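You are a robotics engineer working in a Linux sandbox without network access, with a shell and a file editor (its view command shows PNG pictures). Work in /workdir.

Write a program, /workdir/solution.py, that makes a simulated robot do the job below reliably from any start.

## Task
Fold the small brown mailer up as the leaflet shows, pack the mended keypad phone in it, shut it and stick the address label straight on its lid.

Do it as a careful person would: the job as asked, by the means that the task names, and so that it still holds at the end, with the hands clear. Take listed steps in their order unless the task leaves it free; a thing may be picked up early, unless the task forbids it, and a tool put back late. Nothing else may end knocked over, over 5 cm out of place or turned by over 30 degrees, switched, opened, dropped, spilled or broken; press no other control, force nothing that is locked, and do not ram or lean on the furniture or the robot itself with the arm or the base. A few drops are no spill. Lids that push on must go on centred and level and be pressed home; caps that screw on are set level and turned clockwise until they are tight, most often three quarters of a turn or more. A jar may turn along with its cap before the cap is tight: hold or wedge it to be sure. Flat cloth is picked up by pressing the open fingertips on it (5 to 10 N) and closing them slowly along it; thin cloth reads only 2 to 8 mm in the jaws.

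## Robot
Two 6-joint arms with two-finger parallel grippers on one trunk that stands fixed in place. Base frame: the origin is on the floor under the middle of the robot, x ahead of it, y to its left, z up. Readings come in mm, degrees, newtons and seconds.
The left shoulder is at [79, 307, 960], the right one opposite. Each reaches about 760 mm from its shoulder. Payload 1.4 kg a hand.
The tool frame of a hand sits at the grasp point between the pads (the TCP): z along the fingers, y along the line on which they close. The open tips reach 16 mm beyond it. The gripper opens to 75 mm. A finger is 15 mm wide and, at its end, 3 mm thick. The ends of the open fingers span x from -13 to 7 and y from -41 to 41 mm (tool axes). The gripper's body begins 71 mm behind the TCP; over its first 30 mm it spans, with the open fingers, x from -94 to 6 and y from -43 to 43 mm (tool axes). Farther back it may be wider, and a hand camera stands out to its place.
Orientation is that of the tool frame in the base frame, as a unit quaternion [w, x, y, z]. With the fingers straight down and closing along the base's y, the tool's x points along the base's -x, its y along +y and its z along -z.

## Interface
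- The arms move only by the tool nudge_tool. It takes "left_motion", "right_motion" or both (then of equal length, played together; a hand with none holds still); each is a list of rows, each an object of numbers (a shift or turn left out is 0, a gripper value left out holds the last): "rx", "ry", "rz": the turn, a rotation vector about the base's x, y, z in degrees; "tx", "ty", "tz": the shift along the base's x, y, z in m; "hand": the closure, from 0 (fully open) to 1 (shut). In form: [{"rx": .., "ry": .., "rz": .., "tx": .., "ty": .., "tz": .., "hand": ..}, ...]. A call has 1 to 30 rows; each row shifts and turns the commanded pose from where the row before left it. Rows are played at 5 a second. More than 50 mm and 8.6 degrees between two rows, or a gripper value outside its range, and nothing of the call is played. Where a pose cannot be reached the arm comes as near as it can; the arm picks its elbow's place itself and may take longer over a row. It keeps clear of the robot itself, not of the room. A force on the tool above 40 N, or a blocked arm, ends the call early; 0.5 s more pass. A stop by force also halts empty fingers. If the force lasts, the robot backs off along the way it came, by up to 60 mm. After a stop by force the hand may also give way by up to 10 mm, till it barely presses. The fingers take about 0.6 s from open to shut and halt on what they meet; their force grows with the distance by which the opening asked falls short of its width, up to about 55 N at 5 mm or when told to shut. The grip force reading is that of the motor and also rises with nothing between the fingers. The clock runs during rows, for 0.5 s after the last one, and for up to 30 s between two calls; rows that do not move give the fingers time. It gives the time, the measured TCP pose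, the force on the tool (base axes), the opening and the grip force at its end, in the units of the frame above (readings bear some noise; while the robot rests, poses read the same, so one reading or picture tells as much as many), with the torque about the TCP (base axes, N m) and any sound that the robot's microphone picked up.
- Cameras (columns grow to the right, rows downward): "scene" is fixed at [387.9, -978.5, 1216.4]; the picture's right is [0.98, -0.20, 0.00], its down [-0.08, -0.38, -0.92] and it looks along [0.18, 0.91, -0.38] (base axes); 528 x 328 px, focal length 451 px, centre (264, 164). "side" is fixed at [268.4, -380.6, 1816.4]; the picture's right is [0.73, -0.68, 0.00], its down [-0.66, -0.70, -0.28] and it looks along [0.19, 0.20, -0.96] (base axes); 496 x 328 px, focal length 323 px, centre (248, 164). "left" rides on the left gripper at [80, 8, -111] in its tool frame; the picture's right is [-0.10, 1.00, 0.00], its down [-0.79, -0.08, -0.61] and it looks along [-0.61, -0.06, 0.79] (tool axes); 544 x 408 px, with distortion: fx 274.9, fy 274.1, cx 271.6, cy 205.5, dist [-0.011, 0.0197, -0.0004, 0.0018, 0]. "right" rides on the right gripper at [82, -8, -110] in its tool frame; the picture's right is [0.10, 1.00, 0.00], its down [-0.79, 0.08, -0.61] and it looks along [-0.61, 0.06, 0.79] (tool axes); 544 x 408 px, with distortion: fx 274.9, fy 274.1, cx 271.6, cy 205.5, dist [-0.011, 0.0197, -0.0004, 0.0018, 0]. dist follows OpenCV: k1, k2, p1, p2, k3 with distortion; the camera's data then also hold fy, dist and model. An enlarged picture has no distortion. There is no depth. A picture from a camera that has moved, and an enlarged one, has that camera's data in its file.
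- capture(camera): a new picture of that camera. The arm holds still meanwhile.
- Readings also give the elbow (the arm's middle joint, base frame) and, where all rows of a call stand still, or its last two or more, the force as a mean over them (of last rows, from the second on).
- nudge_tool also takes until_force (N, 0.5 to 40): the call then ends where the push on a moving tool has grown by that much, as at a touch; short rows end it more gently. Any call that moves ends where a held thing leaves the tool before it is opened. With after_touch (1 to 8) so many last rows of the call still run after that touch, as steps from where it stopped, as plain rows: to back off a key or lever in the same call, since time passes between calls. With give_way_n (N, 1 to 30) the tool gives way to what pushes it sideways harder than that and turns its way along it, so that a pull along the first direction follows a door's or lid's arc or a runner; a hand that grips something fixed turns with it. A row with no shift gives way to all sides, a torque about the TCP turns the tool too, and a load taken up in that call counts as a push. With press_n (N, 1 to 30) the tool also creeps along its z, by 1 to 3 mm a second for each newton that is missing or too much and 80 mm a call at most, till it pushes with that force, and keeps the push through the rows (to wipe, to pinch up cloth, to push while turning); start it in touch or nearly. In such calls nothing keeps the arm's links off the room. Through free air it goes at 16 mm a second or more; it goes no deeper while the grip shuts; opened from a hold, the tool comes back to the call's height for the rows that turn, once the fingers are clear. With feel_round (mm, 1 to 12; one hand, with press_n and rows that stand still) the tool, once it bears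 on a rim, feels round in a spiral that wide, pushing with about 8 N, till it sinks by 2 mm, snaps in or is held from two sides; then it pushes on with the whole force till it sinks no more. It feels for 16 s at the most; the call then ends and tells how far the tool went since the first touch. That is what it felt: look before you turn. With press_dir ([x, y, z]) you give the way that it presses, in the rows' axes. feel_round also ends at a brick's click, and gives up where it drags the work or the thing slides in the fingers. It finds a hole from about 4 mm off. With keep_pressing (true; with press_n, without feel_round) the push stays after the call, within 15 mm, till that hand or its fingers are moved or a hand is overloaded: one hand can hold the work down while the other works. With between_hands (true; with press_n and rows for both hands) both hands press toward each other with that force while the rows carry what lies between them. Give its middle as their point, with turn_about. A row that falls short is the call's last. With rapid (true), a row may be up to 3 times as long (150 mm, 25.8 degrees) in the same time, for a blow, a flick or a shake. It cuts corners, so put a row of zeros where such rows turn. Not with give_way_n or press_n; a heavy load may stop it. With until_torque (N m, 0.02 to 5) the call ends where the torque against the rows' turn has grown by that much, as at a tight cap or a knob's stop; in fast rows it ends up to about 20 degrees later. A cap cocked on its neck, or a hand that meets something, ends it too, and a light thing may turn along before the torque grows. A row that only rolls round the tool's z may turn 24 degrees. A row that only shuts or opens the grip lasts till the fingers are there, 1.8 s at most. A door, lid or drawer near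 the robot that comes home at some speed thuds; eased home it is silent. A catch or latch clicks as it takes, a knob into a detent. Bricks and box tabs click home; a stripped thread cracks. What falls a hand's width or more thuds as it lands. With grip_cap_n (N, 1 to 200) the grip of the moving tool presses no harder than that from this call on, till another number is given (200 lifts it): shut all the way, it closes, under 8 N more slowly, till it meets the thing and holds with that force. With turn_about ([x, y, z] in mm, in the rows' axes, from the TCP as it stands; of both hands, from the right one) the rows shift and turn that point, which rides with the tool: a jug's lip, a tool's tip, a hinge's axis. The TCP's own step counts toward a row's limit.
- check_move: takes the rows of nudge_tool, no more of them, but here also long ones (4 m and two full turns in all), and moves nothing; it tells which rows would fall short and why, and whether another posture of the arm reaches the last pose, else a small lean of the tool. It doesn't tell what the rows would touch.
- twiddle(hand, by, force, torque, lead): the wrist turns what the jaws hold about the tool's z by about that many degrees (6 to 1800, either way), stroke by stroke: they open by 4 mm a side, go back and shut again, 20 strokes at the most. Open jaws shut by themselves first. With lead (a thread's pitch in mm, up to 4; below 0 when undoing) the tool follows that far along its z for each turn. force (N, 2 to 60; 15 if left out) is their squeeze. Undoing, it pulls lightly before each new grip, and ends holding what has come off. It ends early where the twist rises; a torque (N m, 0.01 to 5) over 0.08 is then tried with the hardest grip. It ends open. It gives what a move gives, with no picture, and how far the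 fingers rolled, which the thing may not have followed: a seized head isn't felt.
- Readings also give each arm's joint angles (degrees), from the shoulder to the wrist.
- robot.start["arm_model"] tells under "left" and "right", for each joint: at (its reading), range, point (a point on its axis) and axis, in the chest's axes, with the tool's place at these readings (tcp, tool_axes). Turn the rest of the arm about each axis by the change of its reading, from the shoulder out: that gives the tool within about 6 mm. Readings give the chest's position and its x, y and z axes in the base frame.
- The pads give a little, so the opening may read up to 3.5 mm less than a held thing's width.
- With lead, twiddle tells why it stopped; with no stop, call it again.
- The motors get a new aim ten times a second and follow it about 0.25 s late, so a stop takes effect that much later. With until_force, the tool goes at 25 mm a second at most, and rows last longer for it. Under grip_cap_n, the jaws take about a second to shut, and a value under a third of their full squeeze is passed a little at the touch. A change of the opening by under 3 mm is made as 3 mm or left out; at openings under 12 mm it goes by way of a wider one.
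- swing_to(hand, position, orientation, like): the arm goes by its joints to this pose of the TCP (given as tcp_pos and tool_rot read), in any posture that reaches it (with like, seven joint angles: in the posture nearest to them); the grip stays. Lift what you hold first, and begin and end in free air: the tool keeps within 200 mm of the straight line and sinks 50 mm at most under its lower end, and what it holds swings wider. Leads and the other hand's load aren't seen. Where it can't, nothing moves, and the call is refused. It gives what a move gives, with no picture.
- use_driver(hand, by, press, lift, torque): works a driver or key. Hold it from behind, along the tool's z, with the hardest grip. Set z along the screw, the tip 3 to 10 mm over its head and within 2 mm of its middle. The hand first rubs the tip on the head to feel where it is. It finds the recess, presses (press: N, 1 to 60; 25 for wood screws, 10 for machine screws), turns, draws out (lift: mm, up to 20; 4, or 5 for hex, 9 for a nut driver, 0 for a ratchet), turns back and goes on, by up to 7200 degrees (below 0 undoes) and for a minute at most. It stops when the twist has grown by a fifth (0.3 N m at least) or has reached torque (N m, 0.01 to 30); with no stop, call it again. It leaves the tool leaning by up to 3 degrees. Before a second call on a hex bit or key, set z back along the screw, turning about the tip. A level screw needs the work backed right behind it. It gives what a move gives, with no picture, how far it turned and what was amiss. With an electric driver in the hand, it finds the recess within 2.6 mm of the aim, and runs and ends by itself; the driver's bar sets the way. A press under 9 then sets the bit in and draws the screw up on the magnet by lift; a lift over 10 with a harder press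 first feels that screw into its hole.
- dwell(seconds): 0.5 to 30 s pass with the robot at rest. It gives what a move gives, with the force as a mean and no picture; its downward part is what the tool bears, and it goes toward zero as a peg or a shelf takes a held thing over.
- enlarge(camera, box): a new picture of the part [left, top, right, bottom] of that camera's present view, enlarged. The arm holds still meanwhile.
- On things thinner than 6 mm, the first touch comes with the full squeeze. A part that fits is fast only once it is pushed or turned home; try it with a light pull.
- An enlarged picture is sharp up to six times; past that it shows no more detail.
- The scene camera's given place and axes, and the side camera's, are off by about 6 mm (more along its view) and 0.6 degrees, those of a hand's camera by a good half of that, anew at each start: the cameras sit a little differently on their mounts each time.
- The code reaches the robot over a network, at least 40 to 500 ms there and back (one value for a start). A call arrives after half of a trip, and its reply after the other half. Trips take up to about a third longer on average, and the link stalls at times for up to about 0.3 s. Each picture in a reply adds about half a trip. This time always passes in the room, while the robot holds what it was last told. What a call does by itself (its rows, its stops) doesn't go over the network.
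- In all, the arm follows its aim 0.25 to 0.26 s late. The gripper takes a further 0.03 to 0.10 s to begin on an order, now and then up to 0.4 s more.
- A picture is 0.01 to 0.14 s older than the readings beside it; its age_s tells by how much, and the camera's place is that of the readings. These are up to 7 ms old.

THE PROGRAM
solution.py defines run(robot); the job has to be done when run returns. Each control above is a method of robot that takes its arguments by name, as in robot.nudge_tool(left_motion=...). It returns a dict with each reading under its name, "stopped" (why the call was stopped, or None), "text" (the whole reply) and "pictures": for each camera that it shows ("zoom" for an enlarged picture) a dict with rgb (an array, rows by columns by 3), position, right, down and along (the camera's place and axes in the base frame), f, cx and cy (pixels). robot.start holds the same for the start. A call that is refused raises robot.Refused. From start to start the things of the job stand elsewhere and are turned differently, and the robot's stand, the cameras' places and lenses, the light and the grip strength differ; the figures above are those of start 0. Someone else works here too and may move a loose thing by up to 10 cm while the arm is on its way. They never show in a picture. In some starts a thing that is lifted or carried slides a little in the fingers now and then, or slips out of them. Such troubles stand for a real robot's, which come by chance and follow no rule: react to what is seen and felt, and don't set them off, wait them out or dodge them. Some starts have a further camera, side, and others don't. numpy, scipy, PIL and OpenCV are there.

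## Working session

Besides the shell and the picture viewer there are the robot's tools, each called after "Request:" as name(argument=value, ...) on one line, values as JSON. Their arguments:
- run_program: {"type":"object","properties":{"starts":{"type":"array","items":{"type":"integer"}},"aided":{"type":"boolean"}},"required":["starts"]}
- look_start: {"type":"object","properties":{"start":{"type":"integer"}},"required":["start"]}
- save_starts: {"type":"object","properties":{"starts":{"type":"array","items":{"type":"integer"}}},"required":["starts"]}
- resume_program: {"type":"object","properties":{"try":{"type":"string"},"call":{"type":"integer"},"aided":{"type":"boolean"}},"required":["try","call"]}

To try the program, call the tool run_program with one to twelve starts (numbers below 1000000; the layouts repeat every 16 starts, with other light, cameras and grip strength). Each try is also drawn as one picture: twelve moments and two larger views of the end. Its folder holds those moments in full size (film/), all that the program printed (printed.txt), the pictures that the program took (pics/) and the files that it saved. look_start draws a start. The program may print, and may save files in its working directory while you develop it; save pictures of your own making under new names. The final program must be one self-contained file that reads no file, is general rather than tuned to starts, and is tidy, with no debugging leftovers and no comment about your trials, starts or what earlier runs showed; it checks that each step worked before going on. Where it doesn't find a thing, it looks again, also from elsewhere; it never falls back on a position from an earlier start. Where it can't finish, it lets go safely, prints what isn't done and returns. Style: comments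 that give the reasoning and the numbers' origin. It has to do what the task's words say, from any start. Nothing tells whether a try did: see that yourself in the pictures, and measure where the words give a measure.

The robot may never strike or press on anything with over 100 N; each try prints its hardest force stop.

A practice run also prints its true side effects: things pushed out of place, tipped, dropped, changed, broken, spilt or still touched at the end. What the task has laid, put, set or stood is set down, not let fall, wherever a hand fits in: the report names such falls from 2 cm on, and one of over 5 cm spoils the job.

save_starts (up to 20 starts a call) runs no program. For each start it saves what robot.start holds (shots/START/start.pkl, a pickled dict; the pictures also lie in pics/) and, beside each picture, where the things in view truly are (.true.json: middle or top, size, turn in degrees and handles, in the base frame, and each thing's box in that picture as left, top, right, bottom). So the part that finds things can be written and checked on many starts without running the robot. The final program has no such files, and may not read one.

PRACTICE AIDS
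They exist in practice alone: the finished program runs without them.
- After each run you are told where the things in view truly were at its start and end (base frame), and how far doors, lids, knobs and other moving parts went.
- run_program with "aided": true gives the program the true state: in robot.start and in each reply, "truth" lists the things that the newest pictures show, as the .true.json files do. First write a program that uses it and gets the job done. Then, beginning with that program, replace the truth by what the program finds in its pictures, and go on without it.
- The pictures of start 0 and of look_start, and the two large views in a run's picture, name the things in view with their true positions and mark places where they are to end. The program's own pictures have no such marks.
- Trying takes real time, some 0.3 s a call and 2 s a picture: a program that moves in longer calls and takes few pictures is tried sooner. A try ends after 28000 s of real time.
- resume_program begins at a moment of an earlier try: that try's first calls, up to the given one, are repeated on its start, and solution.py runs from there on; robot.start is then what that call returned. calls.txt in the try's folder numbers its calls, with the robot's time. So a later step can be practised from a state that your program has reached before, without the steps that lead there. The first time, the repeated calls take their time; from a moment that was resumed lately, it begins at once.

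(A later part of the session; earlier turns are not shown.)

```bash
cd /workdir && sed -n 290,527p dev/job.py
```

```text
        T,x=s.best(a,lambda x:np.array([[key(u,v)[0] for u in us] for v in x]),[5,0,10],[20,20,15],K[:,7],states,(S+'in',S+'top',S+'out',S+'fear',S+'bear'),tag='side')
        along=lambda u:key(u,x)[:3]; out=s.M[:3,:3]@X; C=(side*90,0,25)
        if not held: s.hold(o,s.plan_hold(o,[20,-4,25,60],[25,10,25,60],[s.A],cloud(a,T[:7],K[:7,7]),30),w=30)
        s.travel(a,shift(T[0],out*15+Z*20),W[0],grip_cap_n=20,rest=0); s.run(a,T[:1],step=10,free=True); s.report(a,T[0],along(0)[1])
        F=s.guide(a,along,[0,1,1.5,2,3,3.5,4,5,5.5,6],-X*.5,most=8,watch=watch); s.A.update(key(6)[3]); s.ck('half'); s.unhold(o)
        if rails: s.look('unheld'); s.press_ears(o,s.plan_ears(o,cloud(a,[s.M@along(u)[0] for u in (6,7,8)],30)),24)
        else: s.park(o)
        s.look('before',C,20); K2=[along(u) for u in np.linspace(6,8,9)[1:]]
        s.g.play({a.name:[s.M@k[0] for k in K2]},grip={a.name:[max(k[2],14) for k in K2]},force={a.name:-Z*4},free=False); s.look('upright',C,20)
        s.latch(a,side,C)
        if rails: s.unhold(o); s.park(o)
    def latch(s,a,side,C,tilt=30,deep=20):
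        R=s.M[:3,:3]; R0=rot([1,0,0],tilt)@FRONT; play=lambda Ts,F,**kw:s.g.play({a.name:Ts},force={a.name:F},free=False,**kw)
        p=s.tip(a.name); N=3
        for n in range(5):
            play([s.M@at(R0,[p[0],p[1],deep])]*(1+3*(n==0)),-Z*N,grip={a.name:0},grip_cap_n=7); z=s.tip(a.name)[2]; log('  down',N,z,a.width)
            if z<deep+4: break
            N+=min(3,.3*(z-deep))
        s.look('light',C,25); play([a.pose()]*4,-Z*8,grip_cap_n=50); log(a.width,s.tip(a.name)); s.look('firm',C,25); s.ck('firm')
        T0=a.pose(); d=(46.5-s.tip(a.name)[2])/np.cos(tilt*RAD); axis=R@[0,-side,0]; pivot=app(T0,[0,-side*4.5,16-d])
        def roll(lam):
            w=9*np.cos(lam*RAD)+(d+9*np.sin(lam*RAD))*np.tan(lam*RAD); return at(rot(axis,lam)@T0[:3,:3],pivot,[0,-side*w/2,16-d])
        tq=0; lam=0
        for want in (4,8,12,16,20,22):
            tq=max(tq,600); r=play([roll((lam+want)/2),roll(want)],[0,0,-16,*TIP,*(axis*tq)],grip_cap_n=35); lam=want
            got=diff(a.pose(),T0)[3:]@axis/RAD; log(want,got,int(tq),a.width,pd(diff(a.pose(),a.goal)),s.g.last[a.name+'_grip_force']); s.look('roll %d'%want,C,20)
            if 'click' in r.get('text',''): break
            tq=np.clip(tq+(want-got)*150,0,2400)
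        s.g.play({a.name:[roll(lam*f) for f in (.6,.3,0)]},grip={a.name:[30,40,50]},free=False,rest=2); s.look('opened',C,20); s.ck('opened')
    def slide(s,a,goal):
        side=-a.side; G=at(rot([1,0,0],10)@FRONT,[side*90,-4,26]); T=s.M@G
        if np.linalg.norm(a.tip()-app(T,TIP))>25: s.travel(a,shift(T,Z*50),50,grip_cap_n=20,rest=0)
        s.run(a,[T],step=10); s.g.play({a.name:[T]*6},grip={a.name:0},free=False,grip_cap_n=20); log('  gripped',a.width)
        n=int(max(np.linalg.norm((goal@G)[:3,3]-T[:3,3])/15,np.linalg.norm(diff(goal,s.M)[3:])/RAD/4,2))
        s.g.play({a.name:[m@G for m in interp(s.M,goal,n)]},force={a.name:-Z},free=False); s.M=goal
        s.g.play({a.name:[a.goal]*3},grip={a.name:50},free=False); s.run(a,[shift(a.goal,Z*55)],step=14); s.look('slid')
    def plan_ears(s,a,other):
        side=-a.side; S='R' if side>0 else 'L'; A0=dict(s.A); pt=np.array([-26.,0,-8.4])
        def key(f,up=0):
            A={**A0,**{n:A0[n]+(92-A0[n])*f for n in ('front','back')}}; F=frames(A)
            p,q=[app(F[S+n],[side*127,sy*(54+37.4),-1.5]) for n,sy in (('fear',-1),('bear',1))]
            return (p+q)/2+Z*up,q[1]-p[1]-4,A
        K=[key(0,45),key(0,10)]+[key(f) for f in (0,.33,.66,1)]; w=np.array([k[1] for k in K]); P=np.array([k[0] for k in K])
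        make=lambda x:poses(hand_rot(side,x)[:,None],np.broadcast_to(P,(len(x),)+P.shape),pt)
        T,x=s.best(a,make,[42,0,-90],[10,5,15],w,[k[2] for k in K],(S+'fear',S+'bear'),other,'ears')
        return inv(s.M)@T,w,pt
    def press_ears(s,a,plan,N=14):
        T,w,pt=plan; T=s.M@T; side=-a.side
        s.travel(a,T[0],w[0],grip_cap_n=20); s.run(a,T[1:2],step=10,free=True); s.report(a,T[1],pt); s.look('over',(side*95,0,30),30)
        s.g.play({a.name:list(T[2:])+[T[-1]]*2},grip={a.name:list(w[2:])},force={a.name:[[0,0,-N*f,*pt] for f in (0,.15,.3,.5,.8,1)]},free=False); s.report(a,T[-1],pt); s.look('ears pressed',(side*95,0,30),30)
    def plan_wing(s,side,to,other=None):
        a=s.arm(side); S='R' if side>0 else 'L'; n=S+'wing'; b=s.A.get(n,0)
        def key(u,x,back=0):
            F=frames({**s.A,n:u})[n]; z=np.array([-side*np.sin(x[0]*RAD),-np.cos(x[0]*RAD),0]); return F@at(tool(z,x=[side,0,0]),np.array([side*x[2],x[1],-1.5])-z*back)
        us=np.linspace(b,to,6); rest=.58*to if to>b else 0; K=[(b,50),(b,20)]+[(u,0) for u in us]+[(rest,25),(rest,50)]; w=[30,30]+[3]*6+[30,30]
        T,x=s.best(a,lambda x:np.array([[key(u,v,k) for u,k in K] for v in x]),[42,172,106],[8,4,2],np.array(w),[{**s.A,n:u} for u,k in K],(n,),other,n)
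        return (lambda u,k=0:key(u,x,k)),b,rest,cloud(a,T,np.array(w))
    def wing(s,side,to,plan):
        a=s.arm(side); key,b,rest,_=plan; n='RL'[side<0]+'wing'; C=(side*90,50,100)
        s.travel(a,s.M@key(b,50),30,grip_cap_n=20,rest=0); s.run(a,[s.M@key(b)],step=12,free=True); s.g.play({a.name:[a.goal]*5},grip={a.name:0},free=False); log('  clamp',a.width); s.look('clamped',C,40)
        s.run(a,[s.M@key(u) for u in np.linspace(b,to,int(abs(to-b)/7)+2)[1:]],turn=8); s.g.call('dwell',seconds=3); s.look('twisted',C,40)
        s.run(a,[s.M@key(u) for u in np.linspace(to,rest,int(abs(to-rest)/7)+2)[1:]],turn=8,rest=0); s.g.play({a.name:[a.goal]*2},grip={a.name:30},free=False,rest=0); s.run(a,[s.M@key(rest,50)],step=14)
        s.look('rest',guess={n:rest})
    def unbend(s,side,to=-35):
        a=s.arm(side); o=s.mate(a); n='RL'[side<0]+'wing'; b=s.A[n]
        def key(u,off=4):
            A={n:-u}; return s.spot(n,side*113,168,-3-off,A),A,0,0,-frames({**s.A,**A})[n][:3,2]
        k0=key(-b,16); k1=key(-10,14)
        along,entry,leave,_,_=s.plan_sweep(a,key,np.linspace(-b,-to,5),[(k0[0]+Z*50,*k0[1:]),k0],[k1,(k1[0]+Z*50,*k1[1:])],[15,15,30,0,0,0],[15,15,60,0,0,0],(n,),n)
        s.travel(a,s.M@entry[0],0,grip_cap_n=20,rest=0); s.run(a,s.M@entry[1:],step=12,free=True)
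        s.follow(a,along,-b-5,-to,25,.02,.5,most=5,tol=3); s.g.call('dwell',seconds=4); s.look(n,(side*90,50,100),60)
        s.run(a,[s.M@along(u)[0] for u in (10,)]+list(s.M@leave),step=12); s.look('rest',guess={n:0})
    def exact(s,a,pt=TIP,tol=1.3,n=4):
        es=[]
        for _ in range(n+1):
            e=np.linalg.norm(s.g.err(a.name,pt)); es.append(e)
            if e<tol or s.dry or len(es)>n: break
            d=a.qg-SLACK*a.dir-a.q; a.bias+=np.where(d*a.dir>0,d,0)*.9
            s.g.play({a.name:[a.goal]},free=False,rest=0)
        log('  exact',np.array(es))
    def crease_top(s,side,Y=-4,r=8):
        a=s.arm(side); o=s.mate(a); S='R' if side>0 else 'L'; b=[s.A[S+n] for n in ('out','top','in')]; X=np.array([side,0,0.]); C=(side*90,0,40)
        # out, top, in, stand-off, force
        K=np.array([[*b,14,0],[*b,5,0],[65,b[1]+3,b[2]+2,1,1],[90,b[1]+8,b[2]+5,1,3],[90,25,35,1,7],[90,50,33,1,9],[90,75,30,1,11],[90,92,28,1,13]],float)
        def key(u,x):
            k=[np.interp(u,np.arange(len(K)),c) for c in K.T]; A={S+'out':k[0],S+'top':k[1],S+'in':k[2]}; th=np.radians(min(k[0]+k[1]+k[2]/2,155))
            return at(rot([0,1,0],side*42)@rot([1,0,0],x[0])@rot(Z,side*x[1])@FRONT,s.spot(S+'in',side*(148+r),Y,k[3],A)),A,k[4]*np.array([-side*np.sin(th),0,np.cos(th)])
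        us=np.arange(len(K)); T,x=s.best(a,lambda x:np.array([[key(u,v)[0] for u in us] for v in x]),[5,0],[20,10],0,[{**s.A,**key(u,(0,0))[1]} for u in us],(S+'in',S+'top',S+'out'),tag='top')
        out=s.M[:3,:3]@X; R=s.M[:3,:3]; M=s.M
        s.travel(a,shift(T[0],out*15+Z*20),0,grip_cap_n=20,rest=0); s.run(a,T[:2],step=10,free=True); s.exact(a); s.report(a,T[1],TIP)
        hold=o.push
        for u in range(2,8):
            ks=[key(v,x) for v in (u-.5,u)]
            s.g.play({a.name:[M@k[0] for k in ks],o.name:[o.goal]},force={a.name:[R@k[2] for k in ks],o.name:[hold-R@k[2]*[.6,.6,0] for k in ks]},free=False); s.report(a,T[u],TIP); s.look('u %d'%u,C,25); s.M=M
        s.g.call('dwell',seconds=4)
        s.g.play({a.name:[M@key(u,x)[0] for u in (5,4,3,2.5,2,1.5,0)],o.name:[o.goal]},force={o.name:hold},free=False); s.run(a,[shift(a.goal,out*15+Z*25)],step=14); s.look('rest',C,40,guess={S+'out':50,S+'top':50,S+'in':22})
    def pack(s,P0):
        a=s.g.left; grasp=lambda P,flip:P@pose(rot(Z,flip)@DOWN,[0,0,19]); P1=s.M@pose(None,[0,-8,0])
        G0,G1=[grasp(P,max((0,180),key=lambda f:ik_many(a,grasp(P,f))[1])) for P in (P0,P1)]; s.boxes.pop('phone',0)
        s.travel(a,shift(G0,Z*70),75,grip_cap_n=200); s.run(a,[G0],step=12,free=True); s.run(a,[G0]*4,w=0,grip_cap_n=20); log('phone width',a.width)
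        s.run(a,[shift(G0,Z*75)],step=20); s.travel(a,shift(G1,Z*75)); log(s.room(a,np.array([[shift(G1,Z*z) for z in (75,40,0)]]),48,[s.A],why=True))
        s.run(a,[shift(G1,Z*8)],step=14); s.run(a,[G1],step=3); s.look('set',(0,0,40),70); s.run(a,[G1]*2,w=66); s.run(a,[shift(G1,Z*70)],step=20)
    def plan_clamp(s,a,states,other):
        side=-a.side
        make=lambda x:poses(hand_rot(side,np.c_[x[:,0],0*x[:,0],0*x[:,0]+90])[:,None],np.c_[side*x[:,1],0*x[:,0]-54,0*x[:,0]+28][:,None],TIP)
        return s.best(a,make,[45,45],[15,20],12,states,('Rfear','Lfear','front'),other,'clamp')[0][0]
    def clamp(s,a,T):
        s.travel(a,shift(T,Z*45),36,grip_cap_n=20,rest=0); s.run(a,[T],step=12,free=True); s.g.play({a.name:[T]*6},grip={a.name:0},force={a.name:-Z*4},free=False); log('  clamp',a.width,s.tip(a.name))
    def twist_tuck(s,a,to=100,lid=-24):
        side=-a.side; b=s.A.get('tuck',0); l0=s.A.get('lid',0)
        def key(u,x,back=0):
            A={**s.A,'tuck':u,'lid':np.interp(u,[b,to-35,to],[l0,l0,lid])}; z=np.array([-side*np.sin(x[0]*RAD),-np.cos(x[0]*RAD),0]); return frames(A)['tuck']@at(tool(z,x=[side,0,0]),np.array([side*x[1],222,-1.5])-z*back),A
        us=np.linspace(b,to,8); rest=.58*to; K=[(b,55),(b,20)]+[(u,0) for u in us]+[(rest,25),(rest,55)]; w=[44,44]+[3]*8+[36,36]
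        T,x=s.best(a,lambda x:np.array([[key(u,v,k)[0] for u,k in K] for v in x]),[30,0],[15,25],np.array(w),[key(u,(0,0))[1] for u,k in K],('tuck',),None,'tuck')
        P=lambda u,k=0:s.M@key(u,x,k)[0]; C=(0,40,130)
        s.travel(a,P(b,55),44,grip_cap_n=20,rest=0); s.run(a,[P(b)],step=12,free=True); s.g.play({a.name:[a.goal]*8},grip={a.name:0},free=False); log('  clamp',a.width); s.look('clamped',C,60)
        s.run(a,[P(u) for u in np.linspace(b,to,15)[1:]],turn=8,force=-Z*2); s.g.call('dwell',seconds=5); s.look('twisted',C,60)
        s.run(a,[P(u) for u in np.linspace(to,rest,7)[1:]],turn=8,rest=0); s.g.play({a.name:[a.goal]*2},grip={a.name:36},free=False,rest=0); s.run(a,[P(rest,55)],step=14)
        s.look('rest',C,60,guess={'tuck':rest})
    def unclamp(s,a):
        s.g.play({a.name:[a.pose()]*2},grip={a.name:40},free=False,rest=0); s.run(a,[shift(a.goal,Z*45)],step=14,rest=0)
    def shove(s,a,goal):
        G=inv(s.M)@a.goal; n=int(max(np.linalg.norm((goal@G)[:3,3]-a.goal[:3,3])/15,np.linalg.norm(diff(goal,s.M)[3:])/RAD/4,2))
        s.g.play({a.name:[m@G for m in interp(s.M,goal,n)]},force={a.name:-Z*2},free=False); s.M=goal; s.look('shoved')
    def plan_rail(s,a,other,pt=(-20.,0,-2.6),X=88,w=30,lean=44):
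        side=-a.side; S='RL'[side<0]; pt=np.array(pt)
        make=lambda x:poses(hand_rot(side,np.c_[x[:,0],x[:,1],x[:,2]])[:,None],np.c_[0*x[:,0]+side*X,x[:,3],0*x[:,0]+49.5][:,None],pt)
        return s.best(a,make,[lean,0,-90,-12],[4,0,20*(w<40),8],w,[s.A],(S+'out',S+'in',S+'top',S+'fear',S+'bear','front'),other,'rail')[0][0],pt,w
    def rail(s,a,plan,N=8):
        T,pt,w=plan; s.travel(a,shift(T,Z*35),w,grip_cap_n=20,rest=0); s.run(a,[shift(T,Z*8)],step=12,free=True); s.exact(a,pt,2,2)
        s.g.play({a.name:[T]*4},force={a.name:[[0,0,-N*f,*pt] for f in (.2,.5,.8,1)]},free=False); s.report(a,T,pt)
    def shut(s,a,X=25):
        o=s.mate(a); X=X*a.side; l0,b=s.A.get('lid',0),s.A['tuck']
        # lid, tuck, stand-off, force
        K=np.array([[l0,b,30,0],[l0,b,8,0],[l0,b+8,2,1],[l0+5,88,2,3],[15,112,2,4],[30,115,2,4],[45,115,2,4],[58,115,2,4],[68,112,2,4],[76,106,2,4],[76,100,20,0]],float)
        def key(u,x):
            k=[np.interp(u,np.arange(len(K)),c) for c in K.T]; A={'lid':k[0],'tuck':k[1]}; p=s.spot('tuck',X,207+20,k[2],A); d=np.array([X,54,46.5])-p
            return at(hand_rot(-a.side,[x[0],x[1],90]),p),A,k[3]*d/np.linalg.norm(d)
        us=np.arange(len(K)); T,x=s.best(a,lambda x:np.array([[key(u,v)[0] for u in us] for v in x]),[25,42],[10,8],0,[{**s.A,**key(u,(0,0))[1]} for u in us],('tuck','lid','front'),tag='shut')
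        R=s.M[:3,:3]; M=s.M; C=(0,0,80); pass
        s.travel(a,T[0],0,grip_cap_n=20,rest=0); s.run(a,T[1:2],step=10,free=True); s.exact(a,TIP,2,2)
        for u in range(2,10):
            ks=[key(v,x) for v in (u-.67,u-.33,u)]
            s.g.play({a.name:[M@k[0] for k in ks]},force={a.name:[R@k[2] for k in ks]},free=False); s.report(a,T[u],TIP); s.look('u %d'%u,C,70); s.M=M; s.ck('u%d'%u)
        s.run(a,T[-1:],step=6); s.look('let go',C,70,guess={'lid':76,'tuck':100}); s.ck('tucked')
    def flatten_tuck(s,a,r=27,X=20,keep=False):
        b=s.A['tuck']; l0=s.A.get('lid',0); X=X*a.side; C=(0,40,140); o=s.mate(a)
        # tuck, stand-off, gap behind the lid
        K=np.array([[b,30,12],[b,8,12],[max(75,b),1,10],[max(95,b+8),1,8],[115,0,4],[135,0,0],[155,0,0]],float)
        def key(u,x):
            k=[np.interp(u,np.arange(len(K)),c) for c in K.T]; A={'lid':l0*(u<2),'tuck':k[0]}; p=s.spot('tuck',X,207+r,k[1],A); R=hand_rot(-a.side,[x[0],x[1],90]); sg=np.sign(R[1,1])
            w=(55.5+k[2]-p[1])/abs(R[1,1]); pt=TIP+[0,-sg*w/2,0]; return at(R,p,pt),pt,w,A
        us=np.arange(len(K)); W=np.array([key(u,(0,0))[2] for u in us])
        T,x=s.best(a,lambda x:np.array([[key(u,v)[0] for u in us] for v in x]),[10,-8],[15,12],W,[{**s.A,**key(u,(0,0))[3]} for u in us],('tuck','lid'),cloud(o,[o.goal],o.width),tag='flat')
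        along=lambda u:key(u,x)[:3]; M=s.M
        s.travel(a,T[0],along(0)[2],grip_cap_n=30,rest=0); s.run(a,T[1:2],step=10,free=True,w=along(1)[2]); s.exact(a,along(1)[1],2,2)
        F=s.guide(a,along,[1,2,3,4,5,6],(0,.3,-2),most=14,tol=4,k=1,watch=(3,4,5,6),C0=C)
        s.g.play({a.name:[a.goal]*6},grip={a.name:0},force={a.name:-Z*3},free=False); log(a.width); s.look('flat',C,45); s.g.call('dwell',seconds=4)
        if keep: return
        s.g.play({a.name:[a.pose()]*3},grip={a.name:[20,40,60]},free=False,rest=0); s.run(a,[shift(a.goal,Z*55)],step=12); s.look('rest',C,45,guess={'tuck':100})
    def close_lid(s,a,r=27):
        M=s.M; L=inv(M)@a.pose(); X=app(L,TIP)[0]; sg=np.sign(L[1,1]); R0=L[:3,:3]; C=(0,0,70)
        # lid, tuck, tilt, force, more opening
        K=np.array([[0,172,0,4,0],[12,172,12,6,0],[25,165,21,4,0],[38,152,27,3,0],[50,138,32,2.5,0],[60,128,36,2.2,0],[69,122,40,2.2,0],[77,118,42,2.5,0],[78,118,36,2.5,28],[84,118,24,4,32],[90,118,15,8,32]],float)
        def key(u):
            k=[np.interp(u,np.arange(len(K)),c) for c in K.T]; A={'lid':k[0],'tuck':k[1]}; p,q=s.spot('lid',X,207-r,0,A),s.spot('tuck',X,207+r,0,A); R=rot([1,0,0],k[2])@R0
            w=abs((p-q)@R[:,1])+k[4]; pt=TIP+[0,sg*w/2,0]; return at(R,p,pt),pt,(w-2)*(k[1]<166),A,k[3]
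        us=np.arange(len(K)); log('  room',s.room(a,M@np.array([[key(u)[0] for u in us]]),np.array([key(u)[2] for u in us]),[{**s.A,**key(u)[3]} for u in us],('lid','tuck','front'),why=True))
        for u in us[1:]:
            ks=[key(v) for v in (u-.67,u-.33,u)]
            s.g.play({a.name:[M@k[0] for k in ks]},grip={a.name:[k[2] for k in ks]},force={a.name:[[0,0,-k[4],*k[1]] for k in ks]},free=False); s.report(a,M@ks[-1][0],ks[-1][1]); log('  w',a.width,ks[-1][2]); s.look('u %d'%u,C,55); s.M=M; s.ck('u%d'%u)
            if not s.dry and s.A['lid']<K[u,0]-16: return
        for N in (14,):
            s.g.play({a.name:[a.goal]*3},force={a.name:[0,0,-N,*ks[-1][1]]},free=False); s.look('press',C,55)
        s.run(a,[shift(a.goal,Z*70)],step=8); s.look('let go',C,55); s.ck('shut')
    def press_home(s,a,tilt0=42):
        M=s.M; L=inv(M)@a.goal; sg=np.sign(L[1,1]); w0=a.width; P=app(L,TIP+[0,sg*w0/2,0]); C=(0,0,50); R0=rot([1,0,0],-tilt0)@L[:3,:3]
        # tilt, opening, sink, force
        K=np.array([[tilt0,w0,0,3],[30,w0+2,0,3],[15,w0+9,0,3],[6,44,2,3],[6,56,10,4],[6,56,P[2]-48,7],[6,56,P[2]-48,15]],float)
        def key(u):
            k=[np.interp(u,np.arange(len(K)),c) for c in K.T]; pt=TIP+[0,sg*k[1]/2,0]; return at(rot([1,0,0],k[0])@R0,P-Z*k[2],pt),pt,k[1],k[3]
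        for u in range(1,len(K)):
            ks=[key(v) for v in (u-.67,u-.33,u)]
            s.g.play({a.name:[M@k[0] for k in ks]},grip={a.name:[k[2] for k in ks]},force={a.name:[[0,0,-k[3],*k[1]] for k in ks]},free=False); s.report(a,M@ks[-1][0],ks[-1][1]); s.look('u %d'%u,C,45); s.M=M; s.ck('p%d'%u)
            if not s.dry and s.A['lid']<66: return
        s.g.call('dwell',seconds=5)
        s.g.play({a.name:[a.goal]*3},force={a.name:[[0,0,-n] for n in (8,3,0)]},free=False,rest=0); s.run(a,[shift(a.goal,Z*70)],step=8); s.look('let go',C,45); s.ck('shut')
    def vee(s,a,r=30,X=8,th=130):
        b=s.A['tuck']; l0=s.A.get('lid',0); X=X*a.side; C=(0,20,110); o=s.mate(a); M=s.M; R=M[:3,:3]
        # lid, tuck, stand-off, gap behind the lid, r, more tilt
        K=np.array([[l0,b,22,14,r+3,16],[l0,b,7,14,r+3,10],[4,max(70,b),1,14,r+1,4],[7,max(92,b+8),1,12,r,0],[12,112,0,7,r,0],[20,th,0,0,r,0]],float)
        def key(u,x):
            k=[np.interp(u,np.arange(len(K)),c) for c in K.T]; A={'lid':k[0],'tuck':k[1]}; q=s.spot('tuck',X,207+k[4],k[2],A); Rh=hand_rot(-a.side,[x[0],x[1]+k[5],90]); sg=np.sign(Rh[1,1])
            n=frames({**s.A,**A})['lid'][:3,2]; p=s.spot('lid',X,207,k[3],A); w=((p-q)@n)/(sg*Rh[:,1]@n); pt=TIP+[0,-sg*w/2,0]
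            return at(Rh,q,pt),pt,w,A
        us=np.arange(len(K)); W=np.array([key(u,(0,0))[2] for u in us])
        T,x=s.best(a,lambda x:np.array([[key(u,v)[0] for u in us] for v in x]),[10,-8],[15,12],W,[{**s.A,**key(u,(0,0))[3]} for u in us],('tuck','lid'),cloud(o,[o.goal],o.width),tag='vee')
        along=lambda u:key(u,x)[:3]
        s.travel(a,T[0],along(0)[2],grip_cap_n=40,rest=0); s.run(a,T[1:2],step=10,free=True,w=along(1)[2]); s.exact(a,along(1)[1],2,2)
        F=s.guide(a,along,[1,2,3,4,5],R.T@(-Z*2),most=14,tol=3.5,k=1,watch=(2,3,4,5),C0=C); s.M=M
        s.ck('vee'); G,_,w=along(5); w-=3; l1=K[-1,0]; c=np.array([0,54,46.5]); l=l1
        carry=lambda l:pose(rot([1,0,0],l-l1),c-rot([1,0,0],l-l1)@c)@G
        log('  room',s.room(a,M@np.array([[carry(l) for l in (30,50,76)]]),w,[{**s.A,'lid':l,'tuck':th} for l in (30,50,76)],('lid','tuck','front'),why=True))
        s.g.play({a.name:[a.goal]*2},grip={a.name:w},force={a.name:R@F},free=False,rest=0)
        for l2,N in ((35,3.2),(55,2.4),(76,2.5)):
            s.g.play({a.name:[M@carry(v) for v in np.linspace(l,l2,5)[1:]]},force={a.name:-Z*N},free=False); l=l2; s.report(a,M@carry(l),TIP); log('  w',a.width); s.look('lid %d'%l,(0,0,70),50); s.M=M; s.ck('l%d'%l)
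            if not s.dry and (s.A['lid']<l-16 or s.A['tuck']<103): return
        return l-l1
    def peel(s,a,L,pitch=58,deep=11):
        G=lambda y,z,p=pitch:L@at(hand_rot(-a.side,[0,p,90]),[0,-45+deep+y,z]); P=app(L,[0,-20,10]); s.boxes.pop('label',0)
        def show(tag,P=P,half=35):
            if s.dry: return
            zoom(s.g,'scene',P,half); log(tag,app(inv(L),a.tip()),a.width,a.force,[t for t in s.g.truth if 'address' in t['name']])
        log('  room',s.room(a,np.array([[G(-40,25),G(0,0)]]),24,[s.A],why=True))
        s.travel(a,G(-40,25),26,grip_cap_n=20); s.run(a,[G(-16,6),G(0,0)],step=6,free=True); s.exact(a); show('round')
        s.g.play({a.name:[a.goal]*8},grip={a.name:0},free=False); show('gripped'); s.ck('gripped')
        for y,z in ((0,10),(0,25),(5,45),(10,70),(10,100)):
            s.run(a,[G(y,z)],step=5); show('up %d'%z,P+Z*z/2,40)
        s.ck('peeled')
    def anchor(s,a):
        if s.dry: return
        T=a.kin.fk(a.q); x,y,z,w=Rot.from_matrix(T[:3,:3]).as_quat(); log('  before',(a.qc-a.q)/RAD,a.bias/RAD); q0=a.q.copy(); t=s.g.last['t']
        r=s.g.call('swing_to',hand=a.name,position=T[:3,3].tolist(),orientation=[w,x,y,z]); log(r['text'][:300].replace('\n',' | '),r['t']-t)
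        a.qc=q0; a.Tc=T; a.qg=a.q.copy(); a.goal=a.pose(); a.dir*=0; a.bias*=0; a.band=BAND.copy(); a.P=np.tile(np.diag([.4,.2])**2*RAD**2,(6,1,1)); log('  after',(a.qc-a.q)/RAD)
    def stick(s,a,X=18,deep=12):
        o=s.mate(a); M=s.M; free=90-deep; C=(X,0,55)
        def G(b,p,up=0,back=0): return M@at(hand_rot(-a.side,[0,p,90]),[X,46-free*np.cos(b*RAD)-back,46+free*np.sin(b*RAD)+up+2])
        def show(tag):
            if s.dry: return
            zoom(s.g,'scene',app(M,C),40); log(tag,s.tip(a.name),a.width,(a.qc-a.q)/RAD,[list(t.values())[1:] for t in s.g.truth if 'address' in t['name'] or t['name'].endswith('mailer')])
        K=[G(38,58,30),G(38,58,6),G(36,58),G(25,59),G(14,60),G(6,60)]; log('  room',s.room(a,np.array([K]),0,[s.A],why=True))
        H=s.best(o,lambda x:poses(hand_rot(-o.side,x),np.broadcast_to([X,18,46.],(len(x),3)),TIP)[:,None],[30,-5,60],[15,15,40],0,[s.A],('lid',),cloud(a,K[-1:],20),'press')[0][0]
        s.travel(a,K[0]); s.run(a,K[1:2],step=8,free=True); s.exact(a,TIP,2,2); show('over')
        for T in K[2:]: s.run(a,[T],step=5); show('down')
        s.ck('laid'); s.travel(o,shift(H,Z*50),0,rest=0); s.run(o,[shift(H,Z*10)],step=12,free=True); s.g.play({o.name:[H]*4},force={o.name:[-Z*n for n in (1,3,5,6)]},free=False); show('pressed')
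        s.g.play({a.name:[a.goal]*3},grip={a.name:14},free=False); show('open')
        for b in (8,16,30): s.run(a,[G(6,60,0,b)],step=3); show('back')
        s.run(a,[G(6,60,40,45)],step=12); s.unhold(o); show('free'); s.ck('stuck')
```

```bash
cd /workdir && cat dev/old_solution.py; ls runs | tr '\n' ' '; ls runs/032_start10 runs/069_start4; for r in 023 025 028 032 037 047; do echo "== $r"; ls runs/${r}_start10/*.py 2>/dev/null; head -c 1500 runs/${r}_start10/log.txt; done
```

```text
import sys; sys.path.insert(0,'/workdir/dev')
from job import *
def run(robot):
    g,kw=begin(robot,'066_start10','peeled',10); s=j=Job(g,**kw); o=g.right; a=g.left
    s.anchor(o); s.anchor(a); s.stick(o)
    s.travel(o,poses(rot(Z,-90)@hand_rot(1,[10,20,20]),[230,-480,1000],TIP)); s.park(a); s.look('end',(0,0,50),30)
    if not s.dry: zoom(g,'side',app(s.M,[0,0,46]),28); log([t for t in g.truth if 'address' in t['name']]); s.ck('end')
002_start5 003_start5 004_start0 005_start10 005_start13 005_start14 006_start10 007_start10 008_start10 009_start10 010_start10 011_start10 012_start10 013_start10 014_start10 015_start10 016_start10 017_start10 018_start10 019_start10 020_start10 021_start10 022_start10 023_start10 024_start10 025_start10 026_start10 027_start10 028_start10 029_start10 030_start10 031_start10 032_start10 033_start10 034_start10 035_start10 036_start10 037_start10 038_start10 039_start10 040_start10 041_start10 042_start10 043_start10 044_start10 045_start10 046_start10 047_start10 048_start10 049_start10 050_start10 051_start10 052_start10 053_start10 054_start10 055_start10 056_start10 057_start10 058_start10 059_start10 060_start10 061_start10 062_start10 063_start10 064_start10 065_start10 066_start10 067_start10 068_start0 068_start1 068_start2 068_start3 069_start11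 069_start12 069_start13 069_start15 069_start4 069_start5 069_start6 069_start7 069_start8 069_start9 runs/032_start10:
calls.txt
ck_back.pkl
ck_front.pkl
ck_walls.pkl
film
film.png
log.txt
pics
printed.txt
solution.py

runs/069_start4:
calls.txt
ck_44.pkl
dump.pkl
film
film.png
log.txt
pics
printed.txt
solution.py
verbose.txt
== 023
runs/023_start10/solution.py
  plan pinch left [0] {'table': 21, 'reach': 33, 'phone': 45}
  closed inner [ 1.8 63.6 -0.7] outer [ 1.6 -1.1 -3.5] w 64.8 [-4.8  0.9  9.1]
  tilt inner [-0.2 53.1 -2. ] outer [ 0.2 23.7 12.3] w 32.7 [-3.   2.4 22.4]
   [lp #70] ([409.0, 23.0, 742.0], -90.0, 0) Lin=2 | seen 11
  plan pinch right [0] {'feeder': 12, 'table': 21, 'reach': 21}
  closed inner [-0.9 64.3 -0.2] outer [-1.1 -2.7 -2.7] w 67.0 [-5.5 -1.7  8.2]
  tilt inner [ 1.7 49.1 -0.7] outer [ 1.7 48.6 -0.5] w 0.5 [-0.9  3.7 19.6]
   [rp #79] ([409.0, 20.0, 742.0], -90.0, 0) Lin=2 Rin=3 | seen 11
  plan pinch right [5] {'reach': 10, 'table': 21, 'Rin': 68}
  closed inner [ 0.7 60.9 -0.7] outer [ 0.7 -2.  -3. ] w 62.9 [-2.  -0.4 12. ]
  tilt inner [ 0.5 46.6 -2.2] outer [ 0.6 13.2 14.7] w 37.4 [-4.6 -1.8 23.2]
   [fp #88] ([407.0, 20.0, 742.0], -90.0, 0) Lin=2 Rin=3 front=6 | seen 12
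== checkpoint fp call 88 t 139.0
  plan front right [10 36 90 15  0 90] {'table': 16, 'trunk': 32, 'Rfear': 44}
  plan hold left [45  5 40  5 30] {'table': 16, 'Lfear': 21, 'other': 35}
  hold [-49.9   6.2   0.7] [-3.3  3.9 17.5]
  at [  41.4 -112.7   -1.5] want [ 35.  -99.7  -1. ] [-10.9  -5.6  11.7]
   [in #96] ([407.0, 20.0, 741.0], -90.0, 0) Lin=2 front=6 | seen 12
  at [ 32.  -74.   34.2] want [ 35.  -77.1  31.2] [-3.3 -3.8  0.2]
   [top 60 #99] ([407.0, 20.0, 741.0], -90.0, 0) Lin=2 Rin=3 front=10 | seen 12
   [rest #101] ([407.0, 20.0, 741.0], -90.0, 0) Lin=2 front=10 | seen 12
== checkpoint f30 call 103 t 158.9
== 025
runs/025_start10/solution.py
  drag left [-44.7  -2.4   0.3] want [-41.   -3.3   0. ] [6.2 0.1 3.8]
  drag right [48.4 14.4  0.9] want [34.1  7.9  0. ] [-8.2 -2.6  3.6]
   [dragged #150] ([411.0, 28.0, 742.0], -76.0, 0) Lin=20 Rin=23 front=22 | seen 12
== checkpoint d call 150 t 218.5
  plan back left [ 73 -21   0  57  -2  -6] {'Lwing': -7, 'phone': -6, 'table': -4}
  plan hold right [ 36 -19  18  46  87] {'tuck': 9, 'front': 11, 'lid': 11}
  !! travel left {'phone': -6, 'table': -4, 'reach': 12}
  plan hold right [ 35 -89  10  10  40] {'table': 25, 'trunk': 64, 'other': 88}
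   [seesaw #155] ([411.0, 29.0, 755.0], -76.0, 15) Lin=20 Rin=23 front=14 | seen 12
   [propped #159] ([414.0, 25.0, 762.0], -78.0, 20) Lwing=1 front=18 | seen 12
  hold [ 30.3 -19.7   0.4] [-1.2 -1.1 17.8]
   [held #164] ([419.0, 24.0, 749.0], -80.0, 8) Lwing=21 Rin=23 Rout=2 back=13 front=19 lid=4 | seen 12
  at [-93.8 100.1  58.7] want [-82.2  88.6  71.2] [ 7.8  4.1 -5.6]
   [ #167] ([416.0, 25.0, 745.0], -78.0, 4) Lin=20 Lwing=21 Rout=1 back=42 front=19 lid=6 | seen 12
  at [-76.8  65.7  50.8] want [-70.   43.2  41.4] [ 5.9  3.  -0.5]
   [top 110 #169] ([414.0, 24.0, 741.0], -77.0, 0) Lin=20 Lwing=9 back=82 front=19 lid=3 | seen 12
   [rest #171] ([414.0, 24.0, 741.0], -77.0, 0) Lin=20 Lwing=15 back=67 front=19 lid=3 | seen 12
  note#172 stops so far: 1, the hardest at 40 N | stopped in row 7 (right hand): the force on the tool passed its limit at 40 N (the readings are from after the stop); the commanded pose is now the measured== 028
runs/028_start10/solution.py
  plan back left [ 73 -26   4  49  -7  -3] {'Lwing': -7, 'phone': -7, 'table': -6}
  plan hold right [-37  -5  25  44  87] {'front': 10, 'tuck': 11, 'table': 11}
  !! travel left {'phone': -7, 'table': -6, 'reach': 12}
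  plan hold right [ 35 -89  10  10  40] {'table': 25, 'trunk': 64, 'other': 86}
   [seesaw #154] ([410.0, 28.0, 755.0], -75.0, 14) Lin=20 Rin=23 front=14 | seen 12
   [propped #157] ([410.0, 25.0, 762.0], -77.0, 20) Lwing=1 front=18 | seen 12
  hold [-28.9 -17.9 -12.7] [386.   49.1 730.3] [-6.  -6.6 30.7]
   [held #162] ([403.0, 14.0, 741.0], -83.0, 0) Lin=20 Lout=1 Lwing=18 Rout=1 back=22 front=19 lid=7 | seen 12
  drive short [8.5 0. ] err [-5.7  0.3  0.8] [ 8.6  2.1 -3.5] holder [386.1  49.  730.2] [-6.2 -6.  30.7]
   [ #165] ([403.0, 14.0, 741.0], -83.0, 0) Lin=20 Lout=1 Lwing=12 Rout=1 back=72 front=19 lid=6 | seen 12
  drive short [6.2 1.8] err [-6.8  4.  -4.2] [ 7.2  4.  -1.6] holder [386.2  49.  730.2] [-6.1 -6.2 30.5]
   [free #169] ([403.0, 15.0, 741.0], -83.0, 0) Lin=20 Lout=1 Lwing=10 Rout=1 back=107 front=19 lid=2 | seen 12
   [unheld #171] ([377.0, -16.0, 741.0], -71.0, 0) Lin=20 Lwing=6 back=54 front=19 | seen 12
   [parked #173] ([377.0, -16.0, 741.0], -72.0, 0) Lin=20 Lwing=6 back=52 front=19 | seen 12
  drive short [-13.9] err [ -6.2 -10.3  -9.3] [0.4 1.3 2.9] holder [ 340.3 -307.8  931.2] [-5.3  0.6 -1.7]
   [top 132 #175] ([377.0, -16.0, 741.0], -72.0, 0) Lin=20 Lwing=6 back=52 front=19 | seen 12
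  drive short [-11.5] err [-6.3 -7.6 -8.7] [1== 032
runs/032_start10/solution.py
  plan front right [20 33 90 40  5 90] {'Rfear': 16, 'front': 16, 'table': 22}
  plan hold left [ 10  20  25 -10  60] {'other': 19, 'table': 21, 'Lfear': 38}
  hold [-12.5  18.4   1.8] [-0.6  1.6 24.5] [ -0.   -0.  -19.4]
  at [  20.  -108.8    5.8] want [  22.  -107.8    5. ] [-0.4  1.3  2.9]
  drive short [2.] err [-4.2 -2.   0. ] [-4.1 -2.5  1.8] holder [425.4  44.9 744.4] [-0.4  2.  25. ]
  follow  36>33(1.2N e2 p5 f3.0) 50>46(2.2N e3 p5 f3.4) 64>66(3.4N e-2 p5 f2.7) 78>78(3.7N e0 p5 f1.9) 85>80(4.1N e3 p5 f1.8) 85>80(4.7N e3 p5 f3.8) 85>82(5.2N e2 p5 f4.5)
   [top 85 #164] ([411.0, 28.0, 741.0], -76.0, 0) Lin=20 front=80 | seen 12
   [rest #166] ([411.0, 28.0, 741.0], -76.0, 0) Lin=20 front=41 | seen 12
== checkpoint front call 168 t 245.5
  plan back left [64 -7 -3 44 -4  4] {'Lwing': 1, 'phone': 5, 'lid': 12}
  plan hold right [-33 -21  27  26  92] {'tuck': 10, 'table': 17, 'front': 18}
  plan hold right [ 35 -83  10  10  40] {'table': 25, 'trunk': 71, 'other': 77}
   [seesaw #174] ([412.0, 31.0, 760.0], -74.0, 20) Lin=20 Rin=23 front=26 | seen 12
   [propped #177] ([423.0, 23.0, 759.0], -80.0, 13) Lin=20 front=32 | seen 12
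  hold [-29.9 -23.2  -1.7] [-1.  -1.5 24.2] [ -0.   -0.4 -19.3]
   [held #183] ([422.0, 19.0, 747.0], -81.0, 6) Lbear=3 Lin=20 Lout=1 Lwing=5 Rout=1 back=9 front=32 | seen 12
  follow  40>23(1.6N e18 p23 f1.6) 40>28(3.8N e12 p20 f3.3) 40>32(6.0N e9 p17 f4.6) 54>53(8.7N e-2 p14 f3.7) 68>60(8.7N e5 p21 f6.0) 82>117(10.7N e-37 p5 f3.7) 96>123(9.2N e-37== 037
runs/037_start10/solution.py
  plan back left [62  3 -8 60 -4 -7] {'Lwing': 1, 'Lbear': 2, 'phone': 5}
  plan hold right [ 25 -84  10  10  40] {'table': 25, 'trunk': 67, 'other': 68}
  plan hold right [-24  15  31  10  64] {'other': 11, 'tuck': 16, 'lid': 19}
  plan hold right [-36 -29  24  33  93] {'tuck': 10, 'front': 11, 'table': 16}
   [seesaw #174] ([411.0, 31.0, 766.0], -72.0, 27) Lin=20 front=26 | seen 12
   [propped #178] ([415.0, 26.0, 773.0], -73.0, 15) Lin=20 front=32 | seen 12
  hold [-21.7  17.9   1.6] [-1.7 -2.1 24.3] [  0.3   0.9 -20.4]
   [held #182] ([423.0, 28.0, 741.0], -77.0, 0) Lbear=5 Lin=20 Lwing=4 Rout=1 back=42 front=32 | seen 12
  note#185 the right forearm leant on something, up to 4 N
  follow  53>32(3.0N e13 p19 f5.3) 53>43(5.2N e5 p20 f5.3) 70>70(6.7N e-2 p23 f5.9)
   [broken #186] ([423.0, 28.0, 741.0], -76.0, 0) Lbear=3 Lin=20 Lwing=-1 back=82 front=32 lid=-4 | seen 12
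  hold [-37.3 -31.6   0.9] [-3.  -2.  23.2] [  1.2   0.6 -19.6]
   [held #192] ([421.0, 22.0, 741.0], -79.0, 0) Lbear=1 Lin=20 Lwing=1 Rout=1 back=42 front=32 | seen 12
  follow  54>42(1.1N e9 p15 f0.8) 54>47(3.3N e6 p15 f2.4) 70>64(5.4N e3 p16 f4.6) 86>98(6.9N e-12 p9 f3.7) 102>113(5.4N e-10 p6 f2.1) 118>127(3.9N e-8 p2 f1.1) 130>128(2.4N e1 p2 f1.4)
   [130 #200] ([422.0, 22.0, 741.0], -80.0, 0) Lin=20 back=131 front=32 | seen 12
== checkpoint back130 call 200 t 292.9
   [steep #202] ([422.0, 22.0, 741.0], -80.0, 0) Lin=20 back=131 front=32 | seen 12
   [unheld #205] ([408.0, 16.0, 741.0], -75.0, 0) Lin=20== 047
runs/047_start10/solution.py
  plan Rbear right [36 23 15 27 32 73] {'Rwing': 10, 'Rfear': 10, 'feeder': 13}
  plan hold left [24  0 37 95] {'other': 11, 'Lin': 12, 'Lfear': 17}
  hold [-21.9  -1.6   3.1] want [-24.   -0.1   0. ] [-2.5  1.6 23.8] [  0.4  -0.7 -14.1]
  follow  94>100(0.7N e-4 p4 f0.7) 136>133(0.3N e2 p5 f1.9) 152>156(1.1N e-2 p5 f2.5)
   [Rbear #324] ([400.0, 39.0, 741.0], -66.0, 0) Lbear=81 Lfear=80 Rbear=154 Rfear=90 Rin=23 Rwing=21 back=71 front=80 | seen 12
   [rest #326] ([400.0, 39.0, 741.0], -66.0, 0) Lbear=81 Lfear=80 Rbear=79 Rfear=90 Rin=23 Rwing=21 back=71 front=80 | seen 12
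== checkpoint ears call 329 t 515.6
  plan side left [-11  24   9] {'trunk': 9, 'phone': 10, 'table': 13}
  plan ears right [ 49   2 -89] {'Rwing': 1, 'Rin': 2, 'feeder': 5}
  at [93.3  3.5 54.5] want [93.5  3.9 53.7] [-0.4 -0.5  2.1]
   [over #333] ([399.0, 40.0, 741.0], -66.0, 0) Lbear=81 Lfear=80 Rbear=79 Rfear=90 Rin=23 Rwing=21 back=71 front=80 tuck=-1 | seen 12
  at [95.   3.9 42.4] want [94.9  0.8 34.6] [-0.6  0.6 18.8]
   [ears pressed #336] ([400.0, 40.0, 742.0], -66.0, 0) Lbear=81 Lfear=80 Rbear=79 Rfear=90 Rin=23 Rwing=21 back=82 front=84 tuck=-1 | seen 12
  !! travel left {'trunk': -2, 'reach': 17, 'tuck': 29}
  at [-192.    -5.3    7.8] want [-187.8   -4.4    6.2] [ 0.2  9.3 -1.1]
  guide 1.0:F0,0 e1,-1 w0 | 2.0:F1,0 e2,-1 w0 | 2.3:F2,-0 e-1,-2 w0 | 2.7:F2,-1 e0,0 w-1 | 3.0:F2,-1 e3,2 w0 | 4.0:F3,-1 e-0,1 w0 | 5.0:F2,-0 e-1,-1 w0
   [u 5 #348] ([406.0, 30.0, 790.0], -67.0, 31) Lbear=81 Lfear=81
```

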